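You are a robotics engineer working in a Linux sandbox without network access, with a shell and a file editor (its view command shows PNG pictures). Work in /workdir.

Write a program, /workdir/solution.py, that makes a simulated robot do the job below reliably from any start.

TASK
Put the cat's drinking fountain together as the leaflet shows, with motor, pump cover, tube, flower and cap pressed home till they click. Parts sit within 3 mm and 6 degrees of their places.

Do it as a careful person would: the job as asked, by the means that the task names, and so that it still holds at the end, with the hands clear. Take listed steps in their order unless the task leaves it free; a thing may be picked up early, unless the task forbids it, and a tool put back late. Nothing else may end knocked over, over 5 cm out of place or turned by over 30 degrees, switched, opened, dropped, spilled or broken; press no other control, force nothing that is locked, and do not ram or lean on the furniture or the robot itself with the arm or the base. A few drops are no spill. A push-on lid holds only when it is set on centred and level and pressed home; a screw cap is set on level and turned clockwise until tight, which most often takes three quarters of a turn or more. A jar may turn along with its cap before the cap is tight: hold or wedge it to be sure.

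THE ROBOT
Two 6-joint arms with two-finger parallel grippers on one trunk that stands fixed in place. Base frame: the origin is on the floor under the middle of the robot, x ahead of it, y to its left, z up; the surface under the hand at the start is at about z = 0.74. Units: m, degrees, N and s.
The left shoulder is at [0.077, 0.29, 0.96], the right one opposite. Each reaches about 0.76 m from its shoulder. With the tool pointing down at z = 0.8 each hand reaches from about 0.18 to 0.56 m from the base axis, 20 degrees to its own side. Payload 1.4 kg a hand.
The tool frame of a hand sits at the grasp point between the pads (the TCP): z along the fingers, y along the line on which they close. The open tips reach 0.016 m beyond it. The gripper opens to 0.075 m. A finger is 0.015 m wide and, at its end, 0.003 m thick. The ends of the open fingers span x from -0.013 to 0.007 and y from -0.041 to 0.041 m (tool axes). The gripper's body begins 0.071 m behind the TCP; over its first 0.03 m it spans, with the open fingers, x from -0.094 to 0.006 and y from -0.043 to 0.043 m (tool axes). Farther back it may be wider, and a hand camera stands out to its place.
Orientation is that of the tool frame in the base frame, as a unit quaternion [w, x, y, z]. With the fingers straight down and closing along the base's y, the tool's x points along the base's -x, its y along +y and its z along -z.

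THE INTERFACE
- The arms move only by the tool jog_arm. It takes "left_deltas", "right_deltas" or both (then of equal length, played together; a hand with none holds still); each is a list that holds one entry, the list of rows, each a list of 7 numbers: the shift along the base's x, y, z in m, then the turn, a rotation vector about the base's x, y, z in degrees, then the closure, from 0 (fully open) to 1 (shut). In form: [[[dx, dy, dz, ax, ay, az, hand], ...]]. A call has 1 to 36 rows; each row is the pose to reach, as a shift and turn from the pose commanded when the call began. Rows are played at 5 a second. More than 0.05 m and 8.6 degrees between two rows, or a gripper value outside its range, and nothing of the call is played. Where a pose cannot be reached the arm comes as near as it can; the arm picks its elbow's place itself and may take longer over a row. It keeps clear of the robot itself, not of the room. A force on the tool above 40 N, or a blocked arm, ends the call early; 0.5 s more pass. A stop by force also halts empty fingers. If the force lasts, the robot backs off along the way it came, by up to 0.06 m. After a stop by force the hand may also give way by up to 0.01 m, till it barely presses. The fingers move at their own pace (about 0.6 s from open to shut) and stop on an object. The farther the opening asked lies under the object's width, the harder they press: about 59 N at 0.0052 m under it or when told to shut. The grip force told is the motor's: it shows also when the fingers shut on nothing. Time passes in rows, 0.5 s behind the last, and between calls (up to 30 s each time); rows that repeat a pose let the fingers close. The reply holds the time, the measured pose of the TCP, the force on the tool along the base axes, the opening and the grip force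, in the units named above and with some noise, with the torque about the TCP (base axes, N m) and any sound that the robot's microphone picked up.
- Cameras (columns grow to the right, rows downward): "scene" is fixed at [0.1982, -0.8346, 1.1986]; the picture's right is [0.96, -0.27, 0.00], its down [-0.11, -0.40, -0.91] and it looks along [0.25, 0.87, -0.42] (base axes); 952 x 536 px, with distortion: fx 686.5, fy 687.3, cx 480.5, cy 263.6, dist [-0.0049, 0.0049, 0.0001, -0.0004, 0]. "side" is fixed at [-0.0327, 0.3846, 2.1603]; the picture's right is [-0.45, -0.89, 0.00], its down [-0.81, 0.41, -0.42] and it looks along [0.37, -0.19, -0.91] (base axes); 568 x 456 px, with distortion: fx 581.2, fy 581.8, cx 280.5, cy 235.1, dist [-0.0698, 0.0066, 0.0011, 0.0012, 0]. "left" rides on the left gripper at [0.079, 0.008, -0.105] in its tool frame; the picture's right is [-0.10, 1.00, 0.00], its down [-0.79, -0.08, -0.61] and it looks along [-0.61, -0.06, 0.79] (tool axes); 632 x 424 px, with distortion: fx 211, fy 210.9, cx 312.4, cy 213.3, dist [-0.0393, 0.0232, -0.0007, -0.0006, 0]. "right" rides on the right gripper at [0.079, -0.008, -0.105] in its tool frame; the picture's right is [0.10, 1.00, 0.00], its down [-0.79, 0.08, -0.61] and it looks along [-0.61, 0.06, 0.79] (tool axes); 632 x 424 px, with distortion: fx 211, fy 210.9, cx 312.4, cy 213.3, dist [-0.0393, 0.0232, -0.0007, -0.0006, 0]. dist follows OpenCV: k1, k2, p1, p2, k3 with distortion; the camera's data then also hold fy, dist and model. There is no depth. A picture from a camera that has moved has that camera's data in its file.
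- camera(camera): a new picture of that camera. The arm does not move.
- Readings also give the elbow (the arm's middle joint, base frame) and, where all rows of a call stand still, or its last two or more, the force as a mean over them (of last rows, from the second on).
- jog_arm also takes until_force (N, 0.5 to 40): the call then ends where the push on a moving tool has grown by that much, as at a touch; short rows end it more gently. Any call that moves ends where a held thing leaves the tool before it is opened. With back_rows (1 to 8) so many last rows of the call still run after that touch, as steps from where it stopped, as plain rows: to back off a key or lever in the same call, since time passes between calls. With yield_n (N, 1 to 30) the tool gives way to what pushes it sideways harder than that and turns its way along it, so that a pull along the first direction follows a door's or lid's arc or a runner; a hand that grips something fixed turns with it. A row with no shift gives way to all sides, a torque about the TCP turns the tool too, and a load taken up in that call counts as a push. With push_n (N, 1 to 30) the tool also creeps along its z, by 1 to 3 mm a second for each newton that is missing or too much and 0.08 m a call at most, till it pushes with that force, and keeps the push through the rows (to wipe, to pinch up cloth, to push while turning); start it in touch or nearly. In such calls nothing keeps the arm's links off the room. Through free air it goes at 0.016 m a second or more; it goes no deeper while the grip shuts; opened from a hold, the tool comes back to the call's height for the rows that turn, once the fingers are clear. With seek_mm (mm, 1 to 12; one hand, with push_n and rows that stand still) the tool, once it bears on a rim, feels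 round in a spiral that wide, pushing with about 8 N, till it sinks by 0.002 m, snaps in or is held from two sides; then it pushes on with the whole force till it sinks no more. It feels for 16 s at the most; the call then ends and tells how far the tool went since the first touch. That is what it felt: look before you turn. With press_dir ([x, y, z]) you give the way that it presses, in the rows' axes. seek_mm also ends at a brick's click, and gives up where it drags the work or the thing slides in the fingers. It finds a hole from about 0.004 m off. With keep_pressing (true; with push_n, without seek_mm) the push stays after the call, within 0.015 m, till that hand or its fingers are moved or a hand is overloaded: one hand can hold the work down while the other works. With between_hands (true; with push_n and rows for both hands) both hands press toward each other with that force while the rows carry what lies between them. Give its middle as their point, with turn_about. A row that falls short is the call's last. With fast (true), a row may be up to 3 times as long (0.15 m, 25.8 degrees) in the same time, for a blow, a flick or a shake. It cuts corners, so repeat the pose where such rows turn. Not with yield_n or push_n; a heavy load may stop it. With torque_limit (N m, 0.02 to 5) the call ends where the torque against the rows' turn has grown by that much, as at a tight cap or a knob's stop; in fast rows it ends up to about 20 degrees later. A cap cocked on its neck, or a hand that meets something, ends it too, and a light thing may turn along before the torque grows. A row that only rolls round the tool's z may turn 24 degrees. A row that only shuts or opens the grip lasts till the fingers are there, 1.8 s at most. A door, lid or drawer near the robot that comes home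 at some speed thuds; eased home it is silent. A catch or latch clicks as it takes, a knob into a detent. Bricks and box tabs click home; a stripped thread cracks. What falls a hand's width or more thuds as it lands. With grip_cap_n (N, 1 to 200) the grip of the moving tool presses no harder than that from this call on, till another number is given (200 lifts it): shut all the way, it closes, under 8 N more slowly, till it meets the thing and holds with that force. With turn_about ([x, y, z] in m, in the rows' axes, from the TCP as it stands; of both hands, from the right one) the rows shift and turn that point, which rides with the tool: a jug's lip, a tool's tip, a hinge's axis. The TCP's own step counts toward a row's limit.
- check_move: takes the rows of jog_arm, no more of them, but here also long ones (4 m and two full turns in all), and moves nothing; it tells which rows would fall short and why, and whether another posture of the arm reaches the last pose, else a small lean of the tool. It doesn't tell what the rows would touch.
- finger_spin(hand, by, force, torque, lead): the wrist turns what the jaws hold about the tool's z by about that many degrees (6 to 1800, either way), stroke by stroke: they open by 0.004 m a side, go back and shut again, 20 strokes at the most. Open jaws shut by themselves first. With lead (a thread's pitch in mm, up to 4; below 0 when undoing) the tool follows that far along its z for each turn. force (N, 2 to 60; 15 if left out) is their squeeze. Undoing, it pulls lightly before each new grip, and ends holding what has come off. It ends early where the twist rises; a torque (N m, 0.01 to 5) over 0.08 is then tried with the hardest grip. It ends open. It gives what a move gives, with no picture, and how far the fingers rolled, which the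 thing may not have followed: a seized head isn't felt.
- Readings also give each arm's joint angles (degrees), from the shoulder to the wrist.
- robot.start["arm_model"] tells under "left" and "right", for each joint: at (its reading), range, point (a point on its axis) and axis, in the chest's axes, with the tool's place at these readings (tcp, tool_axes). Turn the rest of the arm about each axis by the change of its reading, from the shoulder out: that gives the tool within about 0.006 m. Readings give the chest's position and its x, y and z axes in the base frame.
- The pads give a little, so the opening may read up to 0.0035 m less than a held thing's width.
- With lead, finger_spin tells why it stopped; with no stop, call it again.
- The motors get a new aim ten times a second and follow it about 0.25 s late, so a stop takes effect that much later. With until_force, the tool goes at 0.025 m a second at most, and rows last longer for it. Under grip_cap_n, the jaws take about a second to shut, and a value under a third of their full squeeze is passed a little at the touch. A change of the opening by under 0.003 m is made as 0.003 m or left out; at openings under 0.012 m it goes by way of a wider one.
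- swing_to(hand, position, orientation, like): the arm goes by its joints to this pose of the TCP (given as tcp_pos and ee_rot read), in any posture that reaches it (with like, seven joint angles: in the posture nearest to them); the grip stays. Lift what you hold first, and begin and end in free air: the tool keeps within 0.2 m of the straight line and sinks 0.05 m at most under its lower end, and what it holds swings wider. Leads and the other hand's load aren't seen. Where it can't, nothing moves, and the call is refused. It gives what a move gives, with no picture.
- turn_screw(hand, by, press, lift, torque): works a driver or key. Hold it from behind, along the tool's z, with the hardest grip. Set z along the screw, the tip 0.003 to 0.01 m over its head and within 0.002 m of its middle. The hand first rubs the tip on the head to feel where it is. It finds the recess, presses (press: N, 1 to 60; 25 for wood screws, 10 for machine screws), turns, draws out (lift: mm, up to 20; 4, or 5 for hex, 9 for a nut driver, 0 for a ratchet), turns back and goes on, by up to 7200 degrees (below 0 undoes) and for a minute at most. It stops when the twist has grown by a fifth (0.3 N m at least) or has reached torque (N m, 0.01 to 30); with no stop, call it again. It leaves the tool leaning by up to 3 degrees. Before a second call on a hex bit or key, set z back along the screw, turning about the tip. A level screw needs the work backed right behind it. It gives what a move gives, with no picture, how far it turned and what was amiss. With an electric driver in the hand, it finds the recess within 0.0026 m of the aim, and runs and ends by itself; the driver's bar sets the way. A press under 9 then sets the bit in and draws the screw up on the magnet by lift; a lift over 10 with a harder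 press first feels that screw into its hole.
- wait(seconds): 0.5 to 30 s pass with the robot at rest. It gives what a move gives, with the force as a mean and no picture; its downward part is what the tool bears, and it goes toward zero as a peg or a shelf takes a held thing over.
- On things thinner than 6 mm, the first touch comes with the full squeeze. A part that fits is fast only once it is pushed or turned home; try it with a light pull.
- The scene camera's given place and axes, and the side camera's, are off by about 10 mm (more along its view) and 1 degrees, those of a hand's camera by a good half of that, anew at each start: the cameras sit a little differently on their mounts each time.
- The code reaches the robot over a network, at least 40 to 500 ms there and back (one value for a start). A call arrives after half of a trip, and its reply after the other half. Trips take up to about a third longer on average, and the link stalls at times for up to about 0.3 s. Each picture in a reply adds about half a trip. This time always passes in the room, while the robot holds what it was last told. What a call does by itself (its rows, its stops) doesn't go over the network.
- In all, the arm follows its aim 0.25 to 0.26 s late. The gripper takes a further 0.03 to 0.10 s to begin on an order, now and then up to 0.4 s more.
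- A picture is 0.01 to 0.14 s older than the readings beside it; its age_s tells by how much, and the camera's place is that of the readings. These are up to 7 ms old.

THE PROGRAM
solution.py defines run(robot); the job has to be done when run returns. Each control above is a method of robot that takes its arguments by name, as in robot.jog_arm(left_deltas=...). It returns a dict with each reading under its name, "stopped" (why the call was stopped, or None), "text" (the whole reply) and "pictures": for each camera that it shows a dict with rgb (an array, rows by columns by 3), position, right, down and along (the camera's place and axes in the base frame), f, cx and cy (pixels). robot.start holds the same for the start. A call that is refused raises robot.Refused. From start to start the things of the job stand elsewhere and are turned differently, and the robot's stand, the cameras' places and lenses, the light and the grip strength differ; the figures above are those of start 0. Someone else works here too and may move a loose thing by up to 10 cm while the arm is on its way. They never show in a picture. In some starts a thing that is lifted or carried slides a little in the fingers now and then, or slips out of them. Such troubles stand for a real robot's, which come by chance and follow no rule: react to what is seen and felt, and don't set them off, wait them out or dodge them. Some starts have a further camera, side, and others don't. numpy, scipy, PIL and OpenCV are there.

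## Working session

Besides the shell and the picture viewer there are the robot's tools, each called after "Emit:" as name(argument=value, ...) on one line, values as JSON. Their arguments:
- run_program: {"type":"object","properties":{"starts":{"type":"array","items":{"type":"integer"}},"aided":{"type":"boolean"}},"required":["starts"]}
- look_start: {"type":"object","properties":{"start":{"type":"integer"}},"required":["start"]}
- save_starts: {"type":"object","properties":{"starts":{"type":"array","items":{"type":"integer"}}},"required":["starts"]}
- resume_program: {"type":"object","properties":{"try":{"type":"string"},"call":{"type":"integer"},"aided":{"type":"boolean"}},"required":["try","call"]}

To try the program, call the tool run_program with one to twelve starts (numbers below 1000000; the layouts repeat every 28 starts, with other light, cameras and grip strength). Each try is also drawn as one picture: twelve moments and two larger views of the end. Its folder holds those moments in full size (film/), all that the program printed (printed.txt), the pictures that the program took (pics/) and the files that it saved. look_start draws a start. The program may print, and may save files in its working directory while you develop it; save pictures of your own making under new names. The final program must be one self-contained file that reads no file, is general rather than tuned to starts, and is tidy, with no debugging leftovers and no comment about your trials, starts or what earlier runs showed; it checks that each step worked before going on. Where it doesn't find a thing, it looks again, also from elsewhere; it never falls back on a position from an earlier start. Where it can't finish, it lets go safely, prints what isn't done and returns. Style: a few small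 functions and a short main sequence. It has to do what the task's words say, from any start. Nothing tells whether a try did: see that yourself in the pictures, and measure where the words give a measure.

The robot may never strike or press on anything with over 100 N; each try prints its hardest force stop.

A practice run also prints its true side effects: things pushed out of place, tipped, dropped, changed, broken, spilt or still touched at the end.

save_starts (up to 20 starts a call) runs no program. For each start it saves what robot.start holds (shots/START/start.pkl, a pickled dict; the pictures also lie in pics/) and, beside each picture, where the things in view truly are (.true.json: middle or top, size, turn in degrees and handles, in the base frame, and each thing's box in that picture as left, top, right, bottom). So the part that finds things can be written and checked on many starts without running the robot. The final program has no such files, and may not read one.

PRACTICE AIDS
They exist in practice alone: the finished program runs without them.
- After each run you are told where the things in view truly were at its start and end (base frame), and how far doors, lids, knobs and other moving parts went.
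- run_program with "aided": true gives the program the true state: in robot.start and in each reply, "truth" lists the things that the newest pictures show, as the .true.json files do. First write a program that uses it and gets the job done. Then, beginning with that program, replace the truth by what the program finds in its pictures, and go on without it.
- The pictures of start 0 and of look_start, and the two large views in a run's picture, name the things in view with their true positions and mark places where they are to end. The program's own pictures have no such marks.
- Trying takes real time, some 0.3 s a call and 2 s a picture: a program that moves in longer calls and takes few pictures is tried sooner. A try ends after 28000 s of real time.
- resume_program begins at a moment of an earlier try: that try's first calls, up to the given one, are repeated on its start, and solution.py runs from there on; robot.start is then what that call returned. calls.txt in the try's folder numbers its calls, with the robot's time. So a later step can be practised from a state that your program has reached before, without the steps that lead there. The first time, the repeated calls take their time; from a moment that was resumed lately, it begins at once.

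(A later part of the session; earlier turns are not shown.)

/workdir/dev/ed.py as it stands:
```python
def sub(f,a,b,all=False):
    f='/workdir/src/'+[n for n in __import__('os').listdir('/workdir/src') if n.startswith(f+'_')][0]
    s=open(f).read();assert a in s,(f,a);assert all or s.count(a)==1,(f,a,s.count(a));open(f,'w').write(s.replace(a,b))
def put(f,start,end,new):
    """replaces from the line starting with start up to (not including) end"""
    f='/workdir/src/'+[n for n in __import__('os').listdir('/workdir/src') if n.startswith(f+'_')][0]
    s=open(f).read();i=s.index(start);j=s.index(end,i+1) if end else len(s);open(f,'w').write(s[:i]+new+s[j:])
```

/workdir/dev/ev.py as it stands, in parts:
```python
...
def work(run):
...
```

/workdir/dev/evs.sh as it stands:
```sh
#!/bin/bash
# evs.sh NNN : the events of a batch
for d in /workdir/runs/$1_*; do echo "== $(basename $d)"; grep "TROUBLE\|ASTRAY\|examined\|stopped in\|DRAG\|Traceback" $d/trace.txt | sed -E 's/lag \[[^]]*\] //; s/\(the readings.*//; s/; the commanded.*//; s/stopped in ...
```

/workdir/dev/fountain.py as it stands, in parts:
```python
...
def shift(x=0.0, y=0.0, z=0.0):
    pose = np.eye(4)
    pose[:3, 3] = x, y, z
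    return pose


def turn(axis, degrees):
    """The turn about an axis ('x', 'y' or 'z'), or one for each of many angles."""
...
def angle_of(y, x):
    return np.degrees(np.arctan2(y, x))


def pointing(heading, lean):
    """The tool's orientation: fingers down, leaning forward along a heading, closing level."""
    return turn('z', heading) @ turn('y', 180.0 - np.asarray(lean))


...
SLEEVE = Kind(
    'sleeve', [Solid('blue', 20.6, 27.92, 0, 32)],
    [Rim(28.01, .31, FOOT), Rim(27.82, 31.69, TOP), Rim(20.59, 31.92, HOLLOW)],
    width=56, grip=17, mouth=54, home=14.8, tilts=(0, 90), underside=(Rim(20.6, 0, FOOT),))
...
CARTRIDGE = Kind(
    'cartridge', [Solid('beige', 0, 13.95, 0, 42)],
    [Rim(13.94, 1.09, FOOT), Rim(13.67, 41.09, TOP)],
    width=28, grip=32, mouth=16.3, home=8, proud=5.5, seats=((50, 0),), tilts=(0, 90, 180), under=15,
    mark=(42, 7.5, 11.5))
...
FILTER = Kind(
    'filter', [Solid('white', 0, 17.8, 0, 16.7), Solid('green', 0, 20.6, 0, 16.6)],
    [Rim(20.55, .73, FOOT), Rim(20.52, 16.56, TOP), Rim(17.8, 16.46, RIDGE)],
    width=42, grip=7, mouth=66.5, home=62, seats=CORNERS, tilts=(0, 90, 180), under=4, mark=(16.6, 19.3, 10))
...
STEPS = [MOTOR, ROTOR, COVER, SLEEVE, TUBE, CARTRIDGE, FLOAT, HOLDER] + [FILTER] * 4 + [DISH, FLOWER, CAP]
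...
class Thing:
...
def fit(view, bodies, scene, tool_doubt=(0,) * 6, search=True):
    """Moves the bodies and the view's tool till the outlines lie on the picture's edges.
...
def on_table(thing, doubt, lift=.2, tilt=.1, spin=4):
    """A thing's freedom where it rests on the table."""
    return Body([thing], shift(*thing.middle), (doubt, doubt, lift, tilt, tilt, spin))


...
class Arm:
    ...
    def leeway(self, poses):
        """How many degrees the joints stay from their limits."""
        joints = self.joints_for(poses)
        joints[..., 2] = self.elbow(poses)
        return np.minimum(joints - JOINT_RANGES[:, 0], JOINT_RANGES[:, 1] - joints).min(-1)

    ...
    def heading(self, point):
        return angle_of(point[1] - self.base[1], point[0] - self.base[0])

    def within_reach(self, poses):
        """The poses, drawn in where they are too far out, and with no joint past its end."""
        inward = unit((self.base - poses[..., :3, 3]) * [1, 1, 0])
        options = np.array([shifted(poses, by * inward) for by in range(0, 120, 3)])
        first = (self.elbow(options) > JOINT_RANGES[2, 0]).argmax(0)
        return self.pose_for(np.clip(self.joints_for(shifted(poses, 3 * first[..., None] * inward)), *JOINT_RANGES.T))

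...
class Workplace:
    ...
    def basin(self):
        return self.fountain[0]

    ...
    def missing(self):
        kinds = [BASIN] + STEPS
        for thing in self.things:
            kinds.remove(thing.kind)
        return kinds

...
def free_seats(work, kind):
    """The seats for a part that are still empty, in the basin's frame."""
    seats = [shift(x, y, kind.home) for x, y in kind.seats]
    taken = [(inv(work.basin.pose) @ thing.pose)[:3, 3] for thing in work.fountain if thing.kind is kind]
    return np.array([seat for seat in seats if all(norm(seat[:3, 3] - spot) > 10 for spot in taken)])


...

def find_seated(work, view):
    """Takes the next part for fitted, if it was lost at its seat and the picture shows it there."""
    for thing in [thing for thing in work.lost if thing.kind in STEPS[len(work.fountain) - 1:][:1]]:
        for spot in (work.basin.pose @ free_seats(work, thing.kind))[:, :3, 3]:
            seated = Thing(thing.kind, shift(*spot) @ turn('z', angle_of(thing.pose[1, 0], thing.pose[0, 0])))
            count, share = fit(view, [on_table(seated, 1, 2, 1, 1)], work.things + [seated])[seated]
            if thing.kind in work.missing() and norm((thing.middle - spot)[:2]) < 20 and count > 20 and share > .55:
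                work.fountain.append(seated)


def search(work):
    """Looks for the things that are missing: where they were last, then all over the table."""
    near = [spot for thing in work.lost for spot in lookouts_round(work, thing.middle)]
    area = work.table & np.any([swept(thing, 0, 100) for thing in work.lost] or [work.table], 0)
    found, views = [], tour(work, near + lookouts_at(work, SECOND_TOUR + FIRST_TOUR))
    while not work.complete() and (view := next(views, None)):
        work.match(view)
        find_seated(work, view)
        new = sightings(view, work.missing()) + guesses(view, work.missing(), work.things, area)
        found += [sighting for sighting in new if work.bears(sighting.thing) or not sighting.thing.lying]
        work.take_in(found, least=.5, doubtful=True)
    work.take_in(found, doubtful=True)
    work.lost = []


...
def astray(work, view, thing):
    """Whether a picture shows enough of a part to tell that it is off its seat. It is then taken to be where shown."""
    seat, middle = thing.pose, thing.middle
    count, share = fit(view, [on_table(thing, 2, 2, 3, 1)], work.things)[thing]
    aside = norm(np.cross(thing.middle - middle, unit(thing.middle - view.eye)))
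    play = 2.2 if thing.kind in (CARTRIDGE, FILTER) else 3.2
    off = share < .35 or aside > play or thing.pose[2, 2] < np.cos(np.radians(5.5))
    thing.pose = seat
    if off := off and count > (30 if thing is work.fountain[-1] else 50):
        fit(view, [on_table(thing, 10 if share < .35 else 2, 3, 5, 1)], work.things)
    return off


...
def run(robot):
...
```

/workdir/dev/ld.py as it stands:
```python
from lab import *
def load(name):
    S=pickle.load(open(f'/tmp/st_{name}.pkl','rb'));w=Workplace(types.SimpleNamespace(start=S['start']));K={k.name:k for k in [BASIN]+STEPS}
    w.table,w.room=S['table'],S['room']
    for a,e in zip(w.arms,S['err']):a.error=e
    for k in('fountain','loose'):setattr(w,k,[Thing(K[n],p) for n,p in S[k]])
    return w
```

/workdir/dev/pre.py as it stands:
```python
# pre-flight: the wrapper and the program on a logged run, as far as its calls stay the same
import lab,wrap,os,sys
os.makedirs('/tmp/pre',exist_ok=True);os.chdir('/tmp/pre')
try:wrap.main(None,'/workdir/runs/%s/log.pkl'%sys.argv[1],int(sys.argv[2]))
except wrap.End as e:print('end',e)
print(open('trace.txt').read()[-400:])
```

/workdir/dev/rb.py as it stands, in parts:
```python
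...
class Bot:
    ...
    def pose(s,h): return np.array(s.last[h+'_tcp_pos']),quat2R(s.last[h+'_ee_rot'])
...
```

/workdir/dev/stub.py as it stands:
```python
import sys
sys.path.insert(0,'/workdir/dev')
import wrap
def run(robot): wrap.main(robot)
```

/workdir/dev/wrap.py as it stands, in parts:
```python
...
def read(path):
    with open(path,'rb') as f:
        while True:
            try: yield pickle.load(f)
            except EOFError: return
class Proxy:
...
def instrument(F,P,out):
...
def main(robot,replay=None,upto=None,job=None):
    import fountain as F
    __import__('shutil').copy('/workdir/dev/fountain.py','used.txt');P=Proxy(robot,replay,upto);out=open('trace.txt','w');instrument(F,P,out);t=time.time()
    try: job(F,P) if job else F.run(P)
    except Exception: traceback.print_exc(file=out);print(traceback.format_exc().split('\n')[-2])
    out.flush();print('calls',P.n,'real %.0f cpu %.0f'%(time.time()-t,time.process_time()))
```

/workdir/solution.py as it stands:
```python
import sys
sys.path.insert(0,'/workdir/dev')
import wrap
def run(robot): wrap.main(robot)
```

```bash
cd /workdir/dev; cat > /tmp/e.py <<'E'
from ed import *
put('j','def find_seated(work, view):','def search(work):','''def find_seated(work, view, thing):
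    """Takes a lost part for fitted, if it is the next one, was lost at its seat and the picture shows it there."""
    if work.fountain and thing.kind in work.missing() and thing.kind is STEPS[len(work.fountain) - 1]:
        spots = (work.basin.pose @ free_seats(work, thing.kind))[:, :3, 3]
        for spot in spots[norm((spots - thing.middle)[:, :2], axis=1) < 20]:
            seated = Thing(thing.kind, shift(*spot) @ turn('z', angle_of(thing.pose[1, 0], thing.pose[0, 0])))
            count, share = fit(view, [on_table(seated, 1, 2, 1, 1)], work.things + [seated])[seated]
            if count > 20 and share > .55:
                work.fountain.append(seated)


''')
sub('j','''        find_seated(work, view)
''','''        for thing in work.lost:
            find_seated(work, view, thing)
''')
E
PYTHONPATH=. python /tmp/e.py; python -c "import lab"; python lint.py | tail -2
# replay with the old threshold, so that the sleeve is lost as in the log
cat > se3.py <<'E'
from lab import *
import wrap,io
src=open('fountain.py').read().replace("(CARTRIDGE, FILTER) else 3.2","(CARTRIDGE, FILTER, SLEEVE) else 3.2")
G=types.ModuleType('old');sys.modules['old']=G;exec(compile(src,'old','exec'),G.__dict__)
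P=wrap.Proxy(None,'/workdir/runs/046_start191/log.pkl',247,None);o=io.StringIO();wrap.instrument(G,P,o)
try:G.run(P)
except wrap.End as e:print(e)
print('\n'.join(l[:150] for l in o.getvalue().split('\n')[-12:]))
E
timeout 500 env PYTHONPATH=.:$PYTHONPATH python se3.py
cat > wp.py <<'E'
from lab import *
import ld
S=pickle.load(open(glob.glob('/tmp/st_*.pkl')[0],'rb'));w=ld.load(glob.glob('/tmp/st_*.pkl')[0][8:-4]);a=w.arms[1];a.error*=0
for d in(520,560,600,640,665,700,740):
    mid=a.base+d*np.array([np.cos(.85),np.sin(.85),0]);far=max(d-560,0);fr=shift(*mid[:2])@turn('z',a.heading(mid))@shift(-far,0,985)
    print(d,[(a.within_reach(p:=fr@shift(-b,s*a.side)@pointing(0,15+far/6))-p)[:3,3].round() for b,s in((60,165),(60,205),(120,165),(220,205))],a.leeway(a.within_reach(fr@shift(-60,-165)@pointing(0,15+far/6))).round())
E
timeout 100 env PYTHONPATH=.:$PYTHONPATH python wp.py | sed 's/array//g'
```

```text
local edges {'eye'}
2137 lines; [0, 0, 0, 0]
Trying again: the sleeve is not where it was
replay ends at 247: camera
#242 TROUBLE Trouble the sleeve is not where it was
#242 SEARCH 
#243    jog r travel [420.  -63.1 939.8] lag [-1.9 -1.7 -0.7] F -0.5 w 71.7 
#244    jog r set_fingers [419.7 -63.4 939.5] lag [0.3 0.3 0.3] F 0.1 w 74.8 
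#245   look r corr [-0.9 -0.5 -0.9  0.1 -0.5 -0.1]   basi 643/78
#245 SEARCH 
#245 NEXT_MOVE  tube[436.9 377.3 752. ] None
#245  plan left lean 90 r 403 joints [-9. 54. 76. 53. 90. -8.] to [419.  288.8 754.3] False
#245 PICK  left tube[436.9 377.3 752. ] [-11.   0.  56.]
#246    jog r travel [ 459.7 -144.1  940.1] lag [-155.8 -255.9   33.3] F -0.6 w 74.8 
#247    jog l travel [304.1 414.5 972.1] lag [0. 0. 0.] F 0.1 w 66.1 

520 [([-10.,  -6.,   0.]), ([-21., -10.,   1.]), ([-0., -0.,  0.]), ([0., 0., 0.])] -0.0
560 [([-37., -22.,   1.]), ([-52., -26.,   1.]), ([ 0., -0., -0.]), ([0., 0., 0.])] 0.0
600 [([-21., -12.,   0.]), ([-35., -17.,   0.]), ([-0., -0.,  0.]), ([0., 0., 0.])] 3.0
640 [([ 0., -0., -0.]), ([-8., -4.,  0.]), ([ 0., -0.,  0.]), ([ 0.,  0., -0.])] 10.0
665 [([ 0., -0.,  0.]), ([ 0., -0.,  0.]), ([ 0., -0.,  0.]), ([-0., -0.,  0.])] 24.0
700 [([ 0., -0.,  0.]), ([0., 0., 0.]), ([ 0., -0.,  0.]), ([0., 0., 0.])] 38.0
740 [([-0., -0., -0.]), ([ 0.,  0., -0.]), ([-0.,  0., -0.]), ([0., 0., 0.])] 51.0
```

```bash
cd /workdir; rm -rf src_bak11; cp -r src src_bak11; cp dev/stub.py solution.py; cd dev; python -c "import lab"; timeout 400 env PYTHONPATH=/workdir/dev:$PYTHONPATH python pre.py 046_start188 500 | tail -3 | cut -c1-160; df -h /workdir | tail -1
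```

```text
#499    jog l set_fingers [643.3 501.3 766. ] lag [ 0.5 -1.1  0.7] F 0.1 w 26.9  head pan, tilt: [1.2, 56.7]
#500    jog l pick [640.8 500.1 781.4] lag [3.1 0.1 5.1] F -2.3 w 26.9 relerr [-2.4 -2.4 -1.8] foot 15.7/13 tilt 0.9/1 head pan, tilt: [1.2, 56.7]

/dev/vda        252G   42G   41G  51% /
```

Emit:
run_program(starts=[223,200,201,202,203,204,205,206,207,208,209,210], aided=true)

```text
start 223: the program ran to its end; ended at 1355 s after 903 calls; force stops 0; side effects: none; picture: runs/047_start223/film.png
truly, at the start (base frame, m): fountain basin middle [0.5, 0.199, 0.775], turned 89.0 degrees; pump rotor middle [0.446, 0.426, 0.754], turned 98.0 degrees; pump sleeve middle [0.438, 0.341, 0.756], turned 74.0 degrees; level float middle [0.447, -0.265, 0.749], turned -93.0 degrees; mineral cartridge middle [0.48, -0.058, 0.761], turned 158.0 degrees; filter holder middle [0.566, 0.482, 0.753], turned 173.0 degrees; carbon filter middle [0.366, -0.269, 0.748], turned 108.0 degrees; carbon filter middle [0.412, -0.1, 0.748], turned -75.0 degrees; carbon filter middle [0.53, 0.071, 0.748], turned -104.0 degrees; carbon filter middle [0.36, 0.253, 0.748], turned -128.0 degrees; drinking dish middle [0.562, -0.182, 0.757], turned -86.0 degrees; pump motor middle [0.374, 0.182, 0.755], turned 161.0 degrees; pump cover middle [0.449, 0.064, 0.757], turned 140.0 degrees; riser tube middle [0.421, 0.519, 0.752], turned 123.0 degrees; flower spout middle [0.404, -0.184, 0.753], turned -50.0 degrees; bubbler cap middle [0.383, 0.061, 0.748], turned 57.0 degrees
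truly, at the end (base frame, m): fountain basin middle [0.5, 0.199, 0.775], turned 89.0 degrees; pump rotor middle [0.5, 0.199, 0.775], turned 59.0 degrees; pump sleeve middle [0.499, 0.198, 0.771], turned 73.0 degrees; level float middle [0.499, 0.148, 0.757], turned 86.0 degrees; mineral cartridge middle [0.502, 0.248, 0.769], turned 112.0 degrees; filter holder middle [0.499, 0.198, 0.813], turned 89.0 degrees; carbon filter middle [0.461, 0.161, 0.811], turned -147.0 degrees; carbon filter middle [0.537, 0.16, 0.811], turned 13.0 degrees; carbon filter middle [0.538, 0.235, 0.811], turned 59.0 degrees; carbon filter middle [0.462, 0.236, 0.811], turned -158.0 degrees; drinking dish middle [0.5, 0.198, 0.83], turned -1.0 degrees; pump motor middle [0.5, 0.199, 0.763], turned 145.0 degrees; pump cover middle [0.5, 0.199, 0.789], turned -162.0 degrees; riser tube middle [0.5, 0.199, 0.832], turned 73.0 degrees; flower spout middle [0.5, 0.199, 0.871], turned -8.0 degrees; bubbler cap middle [0.5, 0.199, 0.884], turned 70.0 degrees
Trying again: something has been moved
The fountain is put together.
calls 903 real 1493 cpu 83

start 200: the program ran to its end; ended at 1521 s after 859 calls; force stops 0; side effects: none; picture: runs/047_start200/film.png
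truly, at the start (base frame, m): fountain basin middle [0.589, -0.003, 0.775], turned 105.0 degrees; pump rotor middle [0.654, 0.157, 0.754], turned 105.0 degrees; pump sleeve middle [0.461, 0.365, 0.756], turned -21.0 degrees; level float middle [0.486, 0.212, 0.749], turned -45.0 degrees; mineral cartridge middle [0.536, -0.153, 0.761], turned 76.0 degrees; filter holder middle [0.677, 0.347, 0.753], turned -30.0 degrees; carbon filter middle [0.546, -0.36, 0.748], turned -90.0 degrees; carbon filter middle [0.54, -0.24, 0.748], turned -11.0 degrees; carbon filter middle [0.594, 0.155, 0.748], turned 102.0 degrees; carbon filter middle [0.465, -0.151, 0.748], turned 71.0 degrees; drinking dish middle [0.688, -0.346, 0.757], turned 89.0 degrees; pump motor middle [0.504, 0.15, 0.755], turned -97.0 degrees; pump cover middle [0.5, 0.278, 0.757], turned -3.0 degrees; riser tube middle [0.425, 0.292, 0.752], turned 174.0 degrees; flower spout middle [0.456, -0.235, 0.753], turned -118.0 degrees; bubbler cap middle [0.474, -0.367, 0.748], turned -135.0 degrees
truly, at the end (base frame, m): fountain basin middle [0.482, -0.014, 0.775], turned 101.0 degrees; pump rotor middle [0.482, -0.014, 0.775], turned 86.0 degrees; pump sleeve middle [0.482, -0.013, 0.771], turned -98.0 degrees; level float middle [0.491, -0.062, 0.757], turned -3.0 degrees; mineral cartridge middle [0.473, 0.035, 0.769], turned 42.0 degrees; filter holder middle [0.483, -0.014, 0.813], turned -79.0 degrees; carbon filter middle [0.527, -0.044, 0.811], turned -19.0 degrees; carbon filter middle [0.453, -0.059, 0.811], turned 45.0 degrees; carbon filter middle [0.438, 0.015, 0.811], turned 83.0 degrees; carbon filter middle [0.513, 0.03, 0.811], turned 23.0 degrees; drinking dish middle [0.483, -0.014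, 0.83], turned 101.0 degrees; pump motor middle [0.482, -0.014, 0.763], turned -116.0 degrees; pump cover middle [0.482, -0.014, 0.789], turned -37.0 degrees; riser tube middle [0.482, -0.014, 0.832], turned -140.0 degrees; flower spout middle [0.482, -0.014, 0.871], turned -102.0 degrees; bubbler cap middle [0.482, -0.014, 0.884], turned -95.0 degrees
The fountain is put together.
calls 859 real 1634 cpu 79

start 201: the program ran to its end; ended at 1285 s after 819 calls; force stops 0; side effects: none; picture: runs/047_start201/film.png
truly, at the start (base frame, m): fountain basin middle [0.517, 0.021, 0.775], turned -98.0 degrees; pump rotor middle [0.37, 0.472, 0.754], turned 122.0 degrees; pump sleeve middle [0.391, 0.178, 0.756], turned 96.0 degrees; level float middle [0.6, 0.162, 0.749], turned 53.0 degrees; mineral cartridge middle [0.39, -0.031, 0.761], turned -62.0 degrees; filter holder middle [0.55, 0.353, 0.753], turned -97.0 degrees; carbon filter middle [0.488, 0.161, 0.748], turned -41.0 degrees; carbon filter middle [0.413, -0.299, 0.748], turned 120.0 degrees; carbon filter middle [0.577, -0.113, 0.748], turned 124.0 degrees; carbon filter middle [0.373, 0.029, 0.748], turned -103.0 degrees; drinking dish middle [0.545, -0.24, 0.757], turned -90.0 degrees; pump motor middle [0.344, 0.106, 0.755], turned -173.0 degrees; pump cover middle [0.41, 0.396, 0.757], turned 27.0 degrees; riser tube middle [0.395, 0.254, 0.752], turned 58.0 degrees; flower spout middle [0.379, -0.124, 0.753], turned -123.0 degrees; bubbler cap middle [0.506, -0.113, 0.748], turned 171.0 degrees
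truly, at the end (base frame, m): fountain basin middle [0.468, 0.044, 0.775], turned -95.0 degrees; pump rotor middle [0.467, 0.044, 0.775], turned 69.0 degrees; pump sleeve middle [0.468, 0.044, 0.771], turned 105.0 degrees; level float middle [0.473, 0.094, 0.757], turned -43.0 degrees; mineral cartridge middle [0.464, -0.005, 0.769], turned 24.0 degrees; filter holder middle [0.468, 0.044, 0.813], turned -95.0 degrees; carbon filter middle [0.509, 0.078, 0.811], turned 118.0 degrees; carbon filter middle [0.502, 0.003, 0.811], turned 176.0 degrees; carbon filter middle [0.435, 0.086, 0.811], turned 164.0 degrees; carbon filter middle [0.426, 0.009, 0.811], turned -139.0 degrees; drinking dish middle [0.468, 0.045, 0.831], turned -95.0 degrees; pump motor middle [0.468, 0.044, 0.763], turned 152.0 degrees; pump cover middle [0.468, 0.044, 0.789], turned -38.0 degrees; riser tube middle [0.468, 0.044, 0.832], turned 63.0 degrees; flower spout middle [0.468, 0.044, 0.871], turned -103.0 degrees; bubbler cap middle [0.468, 0.044, 0.884], turned -149.0 degrees
Trying again: something has been moved
The fountain is put together.
calls 819 real 1282 cpu 76

start 202: the program ran to its end; ended at 1501 s after 852 calls; force stops 0; side effects: none; picture: runs/047_start202/film.png
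truly, at the start (base frame, m): fountain basin middle [0.512, -0.069, 0.775], turned -94.0 degrees; pump rotor middle [0.449, 0.189, 0.754], turned 19.0 degrees; pump sleeve middle [0.363, -0.041, 0.756], turned -48.0 degrees; level float middle [0.382, 0.052, 0.749], turned 54.0 degrees; mineral cartridge middle [0.403, -0.235, 0.761], turned 96.0 degrees; filter holder middle [0.574, 0.274, 0.753], turned 95.0 degrees; carbon filter middle [0.474, -0.216, 0.748], turned 24.0 degrees; carbon filter middle [0.51, -0.299, 0.748], turned -134.0 degrees; carbon filter middle [0.593, -0.242, 0.748], turned 161.0 degrees; carbon filter middle [0.623, 0.072, 0.748], turned -25.0 degrees; drinking dish middle [0.689, -0.407, 0.757], turned -8.0 degrees; pump motor middle [0.387, 0.187, 0.755], turned -155.0 degrees; pump cover middle [0.467, 0.087, 0.757], turned 163.0 degrees; riser tube middle [0.522, 0.12, 0.752], turned 91.0 degrees; flower spout middle [0.426, -0.353, 0.753], turned -63.0 degrees; bubbler cap middle [0.34, -0.253, 0.748], turned -3.0 degrees
truly, at the end (base frame, m): fountain basin middle [0.428, -0.068, 0.775], turned -96.0 degrees; pump rotor middle [0.429, -0.068, 0.775], turned -19.0 degrees; pump sleeve middle [0.428, -0.068, 0.771], turned -39.0 degrees; level float middle [0.434, -0.019, 0.757], turned -147.0 degrees; mineral cartridge middle [0.424, -0.118, 0.769], turned 163.0 degrees; filter holder middle [0.429, -0.067, 0.813], turned 85.0 degrees; carbon filter middle [0.462, -0.108, 0.811], turned -162.0 degrees; carbon filter middle [0.394, -0.026, 0.811], turned 177.0 degrees; carbon filter middle [0.387, -0.102, 0.811], turned -159.0 degrees; carbon filter middle [0.47, -0.034, 0.811], turned -61.0 degrees; drinking dish middle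 [0.429, -0.067, 0.831], turned 85.0 degrees; pump motor middle [0.428, -0.068, 0.763], turned 169.0 degrees; pump cover middle [0.428, -0.068, 0.789], turned 157.0 degrees; riser tube middle [0.428, -0.068, 0.832], turned -141.0 degrees; flower spout middle [0.428, -0.068, 0.871], turned -12.0 degrees; bubbler cap middle [0.428, -0.068, 0.884], turned 66.0 degrees
Trying again: the left arm was stopped
The fountain is put together.
calls 852 real 1612 cpu 93

start 203: the program ran to its end; ended at 1578 s after 896 calls; force stops 0; side effects: none; picture: runs/047_start203/film.png
truly, at the start (base frame, m): fountain basin middle [0.539, 0.021, 0.775], turned -86.0 degrees; pump rotor middle [0.381, 0.366, 0.754], turned -100.0 degrees; pump sleeve middle [0.395, 0.299, 0.756], turned 122.0 degrees; level float middle [0.399, 0.193, 0.749], turned -80.0 degrees; mineral cartridge middle [0.525, -0.152, 0.761], turned -118.0 degrees; filter holder middle [0.599, 0.382, 0.753], turned 175.0 degrees; carbon filter middle [0.38, 0.035, 0.748], turned -123.0 degrees; carbon filter middle [0.392, -0.416, 0.748], turned -78.0 degrees; carbon filter middle [0.387, -0.111, 0.748], turned -76.0 degrees; carbon filter middle [0.597, 0.237, 0.748], turned -169.0 degrees; drinking dish middle [0.537, -0.403, 0.757], turned -159.0 degrees; pump motor middle [0.426, 0.141, 0.755], turned -91.0 degrees; pump cover middle [0.462, 0.431, 0.757], turned 33.0 degrees; riser tube middle [0.484, 0.171, 0.752], turned -82.0 degrees; flower spout middle [0.364, -0.252, 0.753], turned -137.0 degrees; bubbler cap middle [0.498, -0.205, 0.748], turned 61.0 degrees
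truly, at the end (base frame, m): fountain basin middle [0.459, 0.015, 0.775], turned -90.0 degrees; pump rotor middle [0.459, 0.015, 0.775], turned -150.0 degrees; pump sleeve middle [0.459, 0.015, 0.771], turned 77.0 degrees; level float middle [0.459, 0.065, 0.757], turned -155.0 degrees; mineral cartridge middle [0.46, -0.034, 0.769], turned -40.0 degrees; filter holder middle [0.459, 0.015, 0.813], turned 91.0 degrees; carbon filter middle [0.497, -0.023, 0.811], turned -32.0 degrees; carbon filter middle [0.496, 0.053, 0.811], turned -123.0 degrees; carbon filter middle [0.422, -0.024, 0.811], turned -107.0 degrees; carbon filter middle [0.421, 0.053, 0.811], turned 146.0 degrees; drinking dish middle [0.459, 0.015, 0.831], turned -89.0 degrees; pump motor middle [0.459, 0.015, 0.763], turned -46.0 degrees; pump cover middle [0.459, 0.015, 0.789], turned -26.0 degrees; riser tube middle [0.459, 0.015, 0.832], turned 70.0 degrees; flower spout middle [0.459, 0.015, 0.871], turned -112.0 degrees; bubbler cap middle [0.459, 0.015, 0.884], turned 92.0 degrees
Trying again: the filter lies badly in the fingers
The fountain is put together.
calls 896 real 1672 cpu 91

start 204: the program ran to its end; ended at 1611 s after 1043 calls; force stops 0; side effects: none; picture: runs/047_start204/film.png
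truly, at the start (base frame, m): fountain basin middle [0.497, 0.046, 0.775], turned -5.0 degrees; pump rotor middle [0.533, 0.225, 0.754], turned -85.0 degrees; pump sleeve middle [0.6, 0.194, 0.756], turned 14.0 degrees; level float middle [0.503, -0.448, 0.749], turned -81.0 degrees; mineral cartridge middle [0.558, -0.125, 0.761], turned -35.0 degrees; filter holder middle [0.646, 0.345, 0.753], turned -10.0 degrees; carbon filter middle [0.488, -0.129, 0.748], turned 94.0 degrees; carbon filter middle [0.386, -0.432, 0.748], turned -79.0 degrees; carbon filter middle [0.633, -0.013, 0.748], turned -85.0 degrees; carbon filter middle [0.432, 0.199, 0.748], turned 33.0 degrees; drinking dish middle [0.654, -0.334, 0.757], turned -160.0 degrees; pump motor middle [0.389, 0.41, 0.755], turned 126.0 degrees; pump cover middle [0.358, -0.049, 0.757], turned 171.0 degrees; riser tube middle [0.436, 0.312, 0.752], turned 12.0 degrees; flower spout middle [0.432, -0.224, 0.753], turned 34.0 degrees; bubbler cap middle [0.589, -0.199, 0.748], turned 24.0 degrees
truly, at the end (base frame, m): fountain basin middle [0.447, 0.069, 0.775], turned -2.0 degrees; pump rotor middle [0.447, 0.069, 0.775], turned -92.0 degrees; pump sleeve middle [0.447, 0.068, 0.771], turned -33.0 degrees; level float middle [0.397, 0.071, 0.757], turned -68.0 degrees; mineral cartridge middle [0.498, 0.067, 0.769], turned 42.0 degrees; filter holder middle [0.448, 0.07, 0.813], turned -2.0 degrees; carbon filter middle [0.41, 0.033, 0.811], turned 107.0 degrees; carbon filter middle [0.486, 0.031, 0.811], turned -20.0 degrees; carbon filter middle [0.488, 0.106, 0.811], turned -12.0 degrees; carbon filter middle [0.412, 0.108, 0.811], turned -88.0 degrees; drinking dish middle [0.448, 0.07,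 0.83], turned -92.0 degrees; pump motor middle [0.447, 0.069, 0.763], turned 79.0 degrees; pump cover middle [0.447, 0.069, 0.789], turned -160.0 degrees; riser tube middle [0.447, 0.069, 0.832], turned 30.0 degrees; flower spout middle [0.447, 0.069, 0.871], turned 67.0 degrees; bubbler cap middle [0.447, 0.069, 0.884], turned 52.0 degrees
The fountain is put together.
calls 1043 real 1790 cpu 100

start 205: the program ran to its end; ended at 1646 s after 981 calls; force stops 0; side effects: none; picture: runs/047_start205/film.png
truly, at the start (base frame, m): fountain basin middle [0.553, 0.016, 0.775], turned -94.0 degrees; pump rotor middle [0.401, 0.221, 0.754], turned -15.0 degrees; pump sleeve middle [0.404, 0.345, 0.756], turned 90.0 degrees; level float middle [0.558, -0.299, 0.749], turned -119.0 degrees; mineral cartridge middle [0.484, -0.273, 0.761], turned -107.0 degrees; filter holder middle [0.545, 0.29, 0.753], turned -90.0 degrees; carbon filter middle [0.604, -0.211, 0.748], turned -173.0 degrees; carbon filter middle [0.546, -0.133, 0.748], turned -43.0 degrees; carbon filter middle [0.406, 0.01, 0.748], turned -145.0 degrees; carbon filter middle [0.571, 0.16, 0.748], turned -108.0 degrees; drinking dish middle [0.702, -0.363, 0.757], turned 177.0 degrees; pump motor middle [0.389, 0.125, 0.755], turned 88.0 degrees; pump cover middle [0.399, 0.453, 0.757], turned 19.0 degrees; riser tube middle [0.557, 0.425, 0.752], turned -1.0 degrees; flower spout middle [0.453, -0.373, 0.753], turned -178.0 degrees; bubbler cap middle [0.462, -0.132, 0.748], turned 115.0 degrees
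truly, at the end (base frame, m): fountain basin middle [0.471, -0.001, 0.775], turned -91.0 degrees; pump rotor middle [0.471, -0.001, 0.775], turned -33.0 degrees; pump sleeve middle [0.471, -0.001, 0.771], turned 14.0 degrees; level float middle [0.473, 0.049, 0.757], turned -139.0 degrees; mineral cartridge middle [0.471, -0.05, 0.769], turned -16.0 degrees; filter holder middle [0.472, 0.0, 0.813], turned -91.0 degrees; carbon filter middle [0.433, -0.036, 0.811], turned -146.0 degrees; carbon filter middle [0.434, 0.04, 0.811], turned -45.0 degrees; carbon filter middle [0.509, -0.038, 0.811], turned -56.0 degrees; carbon filter middle [0.51, 0.038, 0.811], turned -139.0 degrees; drinking dish middle [0.471, 0.001, 0.83], turned 179.0 degrees; pump motor middle [0.471, -0.001, 0.763], turned 101.0 degrees; pump cover middle [0.471, -0.001, 0.789], turned -72.0 degrees; riser tube middle [0.471, -0.001, 0.832], turned 48.0 degrees; flower spout middle [0.471, -0.001, 0.871], turned -143.0 degrees; bubbler cap middle [0.471, -0.001, 0.884], turned 130.0 degrees
Trying again: something has been moved
The fountain is put together.
calls 981 real 1840 cpu 91

start 206: the program ran to its end; ended at 1650 s after 1035 calls; force stops 0; side effects: none; picture: runs/047_start206/film.png
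truly, at the start (base frame, m): fountain basin middle [0.625, -0.003, 0.775], turned -97.0 degrees; pump rotor middle [0.485, 0.304, 0.754], turned 71.0 degrees; pump sleeve middle [0.681, 0.155, 0.756], turned 82.0 degrees; level float middle [0.473, 0.181, 0.749], turned 41.0 degrees; mineral cartridge middle [0.475, -0.359, 0.761], turned -180.0 degrees; filter holder middle [0.761, 0.337, 0.753], turned 84.0 degrees; carbon filter middle [0.565, -0.194, 0.748], turned -116.0 degrees; carbon filter middle [0.691, -0.182, 0.748], turned -97.0 degrees; carbon filter middle [0.475, -0.437, 0.748], turned -62.0 degrees; carbon filter middle [0.486, -0.018, 0.748], turned 179.0 degrees; drinking dish middle [0.696, -0.311, 0.757], turned 90.0 degrees; pump motor middle [0.535, 0.142, 0.755], turned 153.0 degrees; pump cover middle [0.583, 0.232, 0.757], turned 118.0 degrees; riser tube middle [0.559, 0.393, 0.752], turned 24.0 degrees; flower spout middle [0.543, -0.338, 0.753], turned -46.0 degrees; bubbler cap middle [0.451, -0.227, 0.748], turned -89.0 degrees
truly, at the end (base frame, m): fountain basin middle [0.536, 0.04, 0.775], turned -83.0 degrees; pump rotor middle [0.536, 0.04, 0.775], turned 52.0 degrees; pump sleeve middle [0.536, 0.04, 0.771], turned 60.0 degrees; level float middle [0.53, 0.089, 0.757], turned -27.0 degrees; mineral cartridge middle [0.543, -0.009, 0.769], turned -70.0 degrees; filter holder middle [0.537, 0.039, 0.813], turned 7.0 degrees; carbon filter middle [0.503, -0.004, 0.811], turned -80.0 degrees; carbon filter middle [0.579, 0.006, 0.811], turned -47.0 degrees; carbon filter middle [0.569, 0.081, 0.81], turned -16.0 degrees; carbon filter middle [0.494, 0.072, 0.811], turned 157.0 degrees; drinking dish middle [0.537, 0.04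, 0.83], turned 97.0 degrees; pump motor middle [0.536, 0.04, 0.763], turned -154.0 degrees; pump cover middle [0.536, 0.04, 0.789], turned 75.0 degrees; riser tube middle [0.536, 0.04, 0.832], turned 68.0 degrees; flower spout middle [0.536, 0.04, 0.871], turned 0.0 degrees; bubbler cap middle [0.536, 0.04, 0.884], turned -52.0 degrees
Trying again: the filter is not where it was
The fountain is put together.
calls 1035 real 1908 cpu 108

start 207: the program ran to its end; ended at 1550 s after 917 calls; force stops 0; side effects: none; picture: runs/047_start207/film.png
truly, at the start (base frame, m): fountain basin middle [0.572, -0.105, 0.775], turned -91.0 degrees; pump rotor middle [0.45, 0.274, 0.754], turned 96.0 degrees; pump sleeve middle [0.524, 0.022, 0.756], turned -179.0 degrees; level float middle [0.564, -0.327, 0.749], turned -173.0 degrees; mineral cartridge middle [0.457, 0.026, 0.761], turned 164.0 degrees; filter holder middle [0.657, 0.275, 0.753], turned -14.0 degrees; carbon filter middle [0.675, -0.276, 0.748], turned 104.0 degrees; carbon filter middle [0.497, -0.263, 0.748], turned -113.0 degrees; carbon filter middle [0.427, -0.248, 0.748], turned 168.0 degrees; carbon filter middle [0.426, -0.149, 0.748], turned 109.0 degrees; drinking dish middle [0.739, -0.44, 0.757], turned 9.0 degrees; pump motor middle [0.492, 0.144, 0.755], turned 44.0 degrees; pump cover middle [0.63, 0.073, 0.757], turned 43.0 degrees; riser tube middle [0.556, 0.118, 0.752], turned 80.0 degrees; flower spout middle [0.497, -0.575, 0.753], turned -97.0 degrees; bubbler cap middle [0.507, -0.458, 0.748], turned -98.0 degrees
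truly, at the end (base frame, m): fountain basin middle [0.462, -0.111, 0.775], turned -95.0 degrees; pump rotor middle [0.462, -0.112, 0.775], turned 54.0 degrees; pump sleeve middle [0.462, -0.112, 0.771], turned 161.0 degrees; level float middle [0.466, -0.062, 0.757], turned -102.0 degrees; mineral cartridge middle [0.458, -0.16, 0.769], turned -145.0 degrees; filter holder middle [0.462, -0.112, 0.813], turned -95.0 degrees; carbon filter middle [0.498, -0.154, 0.811], turned -128.0 degrees; carbon filter middle [0.503, -0.078, 0.811], turned -58.0 degrees; carbon filter middle [0.427, -0.071, 0.811], turned 178.0 degrees; carbon filter middle [0.421, -0.147, 0.811], turned 148.0 degrees; drinking dish middle [0.463, -0.112, 0.831], turned -5.0 degrees; pump motor middle [0.462, -0.111, 0.763], turned 8.0 degrees; pump cover middle [0.462, -0.111, 0.789], turned 7.0 degrees; riser tube middle [0.462, -0.111, 0.832], turned 39.0 degrees; flower spout middle [0.462, -0.111, 0.871], turned -42.0 degrees; bubbler cap middle [0.462, -0.111, 0.884], turned -59.0 degrees
Trying again: the left arm was stopped
The fountain is put together.
calls 917 real 1691 cpu 111

start 208: the program ran to its end; ended at 1272 s after 758 calls; force stops 0; side effects: none; picture: runs/047_start208/film.png
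truly, at the start (base frame, m): fountain basin middle [0.397, 0.048, 0.775], turned -79.0 degrees; pump rotor middle [0.449, 0.496, 0.754], turned -90.0 degrees; pump sleeve middle [0.249, 0.098, 0.756], turned -136.0 degrees; level float middle [0.527, 0.111, 0.749], turned -162.0 degrees; mineral cartridge middle [0.267, -0.354, 0.761], turned -42.0 degrees; filter holder middle [0.451, 0.317, 0.753], turned -90.0 degrees; carbon filter middle [0.393, -0.095, 0.748], turned -80.0 degrees; carbon filter middle [0.281, -0.084, 0.748], turned 177.0 degrees; carbon filter middle [0.491, -0.098, 0.748], turned -85.0 degrees; carbon filter middle [0.479, 0.193, 0.748], turned -79.0 degrees; drinking dish middle [0.433, -0.227, 0.757], turned -87.0 degrees; pump motor middle [0.398, 0.186, 0.755], turned 95.0 degrees; pump cover middle [0.311, 0.204, 0.757], turned 132.0 degrees; riser tube middle [0.305, 0.34, 0.752], turned -122.0 degrees; flower spout middle [0.384, -0.403, 0.753], turned 122.0 degrees; bubbler cap middle [0.64, -0.223, 0.748], turned -168.0 degrees
truly, at the end (base frame, m): fountain basin middle [0.396, 0.048, 0.775], turned -79.0 degrees; pump rotor middle [0.396, 0.048, 0.775], turned -151.0 degrees; pump sleeve middle [0.396, 0.049, 0.771], turned -165.0 degrees; level float middle [0.387, 0.097, 0.757], turned -151.0 degrees; mineral cartridge middle [0.405, 0.0, 0.769], turned 117.0 degrees; filter holder middle [0.397, 0.048, 0.813], turned -169.0 degrees; carbon filter middle [0.354, 0.078, 0.811], turned -69.0 degrees; carbon filter middle [0.367, 0.004, 0.811], turned -74.0 degrees; carbon filter middle [0.442, 0.018, 0.811], turned -128.0 degrees; drinking dish middle [0.397, 0.048, 0.83], turned -79.0 degrees; pump motor middle [0.396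, 0.048, 0.763], turned 0.0 degrees; pump cover middle [0.396, 0.048, 0.789], turned 112.0 degrees; riser tube middle [0.396, 0.048, 0.832], turned -34.0 degrees; flower spout middle [0.396, 0.048, 0.871], turned -176.0 degrees; bubbler cap middle [0.396, 0.048, 0.884], turned -113.0 degrees; yellow brew bottle middle [0.52, -0.765, 0.803], turned -90.0 degrees
Trying again: something has been moved
The fountain is put together.
calls 758 real 1272 cpu 68

start 209: the program ran to its end; ended at 1557 s after 871 calls; force stops 0; side effects: none; picture: runs/047_start209/film.png
truly, at the start (base frame, m): fountain basin middle [0.52, -0.1, 0.775], turned -90.0 degrees; pump rotor middle [0.389, 0.075, 0.754], turned -101.0 degrees; pump sleeve middle [0.518, 0.043, 0.756], turned -59.0 degrees; level float middle [0.444, 0.048, 0.749], turned 156.0 degrees; mineral cartridge middle [0.428, -0.237, 0.761], turned 54.0 degrees; filter holder middle [0.614, 0.257, 0.753], turned -20.0 degrees; carbon filter middle [0.372, -0.438, 0.748], turned -41.0 degrees; carbon filter middle [0.559, -0.223, 0.748], turned -114.0 degrees; carbon filter middle [0.552, -0.318, 0.748], turned -90.0 degrees; carbon filter middle [0.598, 0.105, 0.748], turned 167.0 degrees; drinking dish middle [0.57, -0.455, 0.757], turned 166.0 degrees; pump motor middle [0.382, -0.165, 0.755], turned 49.0 degrees; pump cover middle [0.439, 0.137, 0.757], turned 45.0 degrees; riser tube middle [0.437, 0.234, 0.752], turned -128.0 degrees; flower spout middle [0.423, -0.559, 0.753], turned 10.0 degrees; bubbler cap middle [0.489, -0.285, 0.748], turned -15.0 degrees
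truly, at the end (base frame, m): fountain basin middle [0.419, -0.084, 0.775], turned -93.0 degrees; pump rotor middle [0.419, -0.083, 0.775], turned -108.0 degrees; pump sleeve middle [0.419, -0.084, 0.771], turned -17.0 degrees; level float middle [0.422, -0.034, 0.757], turned 93.0 degrees; mineral cartridge middle [0.417, -0.133, 0.769], turned 121.0 degrees; filter holder middle [0.418, -0.083, 0.813], turned -93.0 degrees; carbon filter middle [0.459, -0.047, 0.811], turned 16.0 degrees; carbon filter middle [0.454, -0.123, 0.811], turned -10.0 degrees; carbon filter middle [0.383, -0.042, 0.811], turned -169.0 degrees; carbon filter middle [0.378, -0.119, 0.811], turned 134.0 degrees; drinking dish middle [0.419, -0.083, 0.831], turned 177.0 degrees; pump motor middle [0.419, -0.084, 0.763], turned 106.0 degrees; pump cover middle [0.419, -0.084, 0.789], turned 26.0 degrees; riser tube middle [0.419, -0.084, 0.832], turned -64.0 degrees; flower spout middle [0.419, -0.084, 0.871], turned 65.0 degrees; bubbler cap middle [0.419, -0.084, 0.884], turned 12.0 degrees
Trying again: something has been moved
The fountain is put together.
calls 871 real 1680 cpu 75

start 210: the program ran to its end; ended at 1952 s after 1198 calls; force stops 0; side effects: none; picture: runs/047_start210/film.png
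truly, at the start (base frame, m): fountain basin middle [0.538, 0.097, 0.775], turned -93.0 degrees; pump rotor middle [0.432, 0.342, 0.754], turned 39.0 degrees; pump sleeve middle [0.438, 0.254, 0.756], turned -137.0 degrees; level float middle [0.394, 0.168, 0.749], turned -122.0 degrees; mineral cartridge middle [0.454, -0.343, 0.761], turned -61.0 degrees; filter holder middle [0.587, 0.479, 0.753], turned -85.0 degrees; carbon filter middle [0.386, -0.088, 0.748], turned -4.0 degrees; carbon filter middle [0.546, -0.051, 0.748], turned 94.0 degrees; carbon filter middle [0.61, -0.037, 0.748], turned -2.0 degrees; carbon filter middle [0.603, 0.243, 0.748], turned -86.0 degrees; drinking dish middle [0.546, -0.182, 0.757], turned -87.0 degrees; pump motor middle [0.383, 0.012, 0.755], turned -80.0 degrees; pump cover middle [0.369, 0.345, 0.757], turned -177.0 degrees; riser tube middle [0.441, 0.488, 0.752], turned 23.0 degrees; flower spout middle [0.407, -0.192, 0.753], turned 25.0 degrees; bubbler cap middle [0.478, -0.051, 0.748], turned 86.0 degrees
truly, at the end (base frame, m): fountain basin middle [0.443, 0.097, 0.775], turned -90.0 degrees; pump rotor middle [0.443, 0.098, 0.775], turned -1.0 degrees; pump sleeve middle [0.444, 0.097, 0.771], turned -179.0 degrees; level float middle [0.444, 0.148, 0.757], turned 163.0 degrees; mineral cartridge middle [0.444, 0.048, 0.769], turned 29.0 degrees; filter holder middle [0.443, 0.098, 0.813], turned 180.0 degrees; carbon filter middle [0.481, 0.06, 0.811], turned -4.0 degrees; carbon filter middle [0.405, 0.059, 0.811], turned 109.0 degrees; carbon filter middle [0.482, 0.136, 0.811], turned 90.0 degrees; carbon filter middle [0.406, 0.136, 0.811], turned -131.0 degrees; drinking dish middle [0.444, 0.097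, 0.83], turned -90.0 degrees; pump motor middle [0.443, 0.097, 0.763], turned -81.0 degrees; pump cover middle [0.443, 0.097, 0.789], turned 123.0 degrees; riser tube middle [0.443, 0.097, 0.832], turned 69.0 degrees; flower spout middle [0.443, 0.097, 0.871], turned 53.0 degrees; bubbler cap middle [0.443, 0.097, 0.884], turned 71.0 degrees
Trying again: the float does not go into its seat
Trying again: the left arm was stopped
Trying again: the filter does not go into its seat
The fountain is put together.
calls 1198 real 2223 cpu 118
```

```bash
cd /workdir/dev; ./evs.sh 047 | cut -c1-170; grep -h "ASTRAY" ../runs/047*/trace.txt | cut -c1-150; for r in ../runs/047*; do grep "seated" $r/trace.txt | grep -v ', [0-3], -\?[0-9.]*) ' | cut -c1-140; done | head
```

```text
== 047_start200
== 047_start201
#519 TROUBLE Moved something has been moved
== 047_start202
#397 jog l travel [379.3 140.5 821.4] F -1.4 w 12.5 relerr [ 19.3 4.6 -58. ] foot 57.4/0 tilt 1.4/0 the held thing left the tool
#410 examined float 0 true 0 [ 0.4 -2. 0. ]
== 047_start203
#660 TROUBLE Trouble the filter lies badly in the fingers
#687 examined filter 0 true 0 [ 1.4 -1.9 -0.4]
== 047_start204
== 047_start205
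#748 TROUBLE Moved something has been moved
== 047_start206
#517 DRAG left filter holder[758.4 336.4 753.3] [-1. -0.1 0. ]
#778 ASTRAY filter off [-2.7 3.2 1. ] ([0.802, 0.819], 0, -21.0) -94.0 check 57/0.33 0.2 [-0.1 -0.4 -0.2 -2.3 2.6 -0. ] due 0
#778 ASTRAY filter off [-2.7 3.2 1. ] ([0.802, 0.819], 0, -21.0) -94.0 check 54/0.56 2.0 [ 1.6 -1.5 -0.6 -2.2 2.2 -0. ] due 0
#778 DRAG left filter[563.3 58.3 809.8] [0.2 1. 0. ]
#812 TROUBLE Trouble the filter is not where it was
== 047_start207
#435 jog l travel [655.6 273.4 824.3] F -0.1 w 0.0 relerr [ -9.4 -0.3 -59.5] foot 59.1/0 tilt 0.0/0 the held thing left the tool
#673 DRAG right dish[ 737. -443.5 757.2] [-1. 0.2 0. ]
== 047_start208
#355 TROUBLE Moved something has been moved
== 047_start209
#375 TROUBLE Moved something has been moved
== 047_start210
#493 TROUBLE Trouble the float does not go into its seat
#515 examined float 0 true 0 [ 4.5 -4.8 0. ]
#918 TROUBLE Trouble the filter does not go into its seat
#942 examined filter 0 true 0 [ 2.2 -8.3 -0.4]
== 047_start223
#484 TROUBLE Moved something has been moved
#778  ASTRAY filter off [-2.7  3.2  1. ] ([0.802, 0.819], 0, -21.0) -94.0 check 57/0.33 0.2 [-0.1 -0.4 -0.2 -2.3  2.6 -0. ] due 0
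#778  ASTRAY filter off [-2.7  3.2  1. ] ([0.802, 0.819], 0, -21.0) -94.0 check 54/0.56 2.0 [ 1.6 -1.5 -0.6 -2.2  2.2 -0. ] due 0
```

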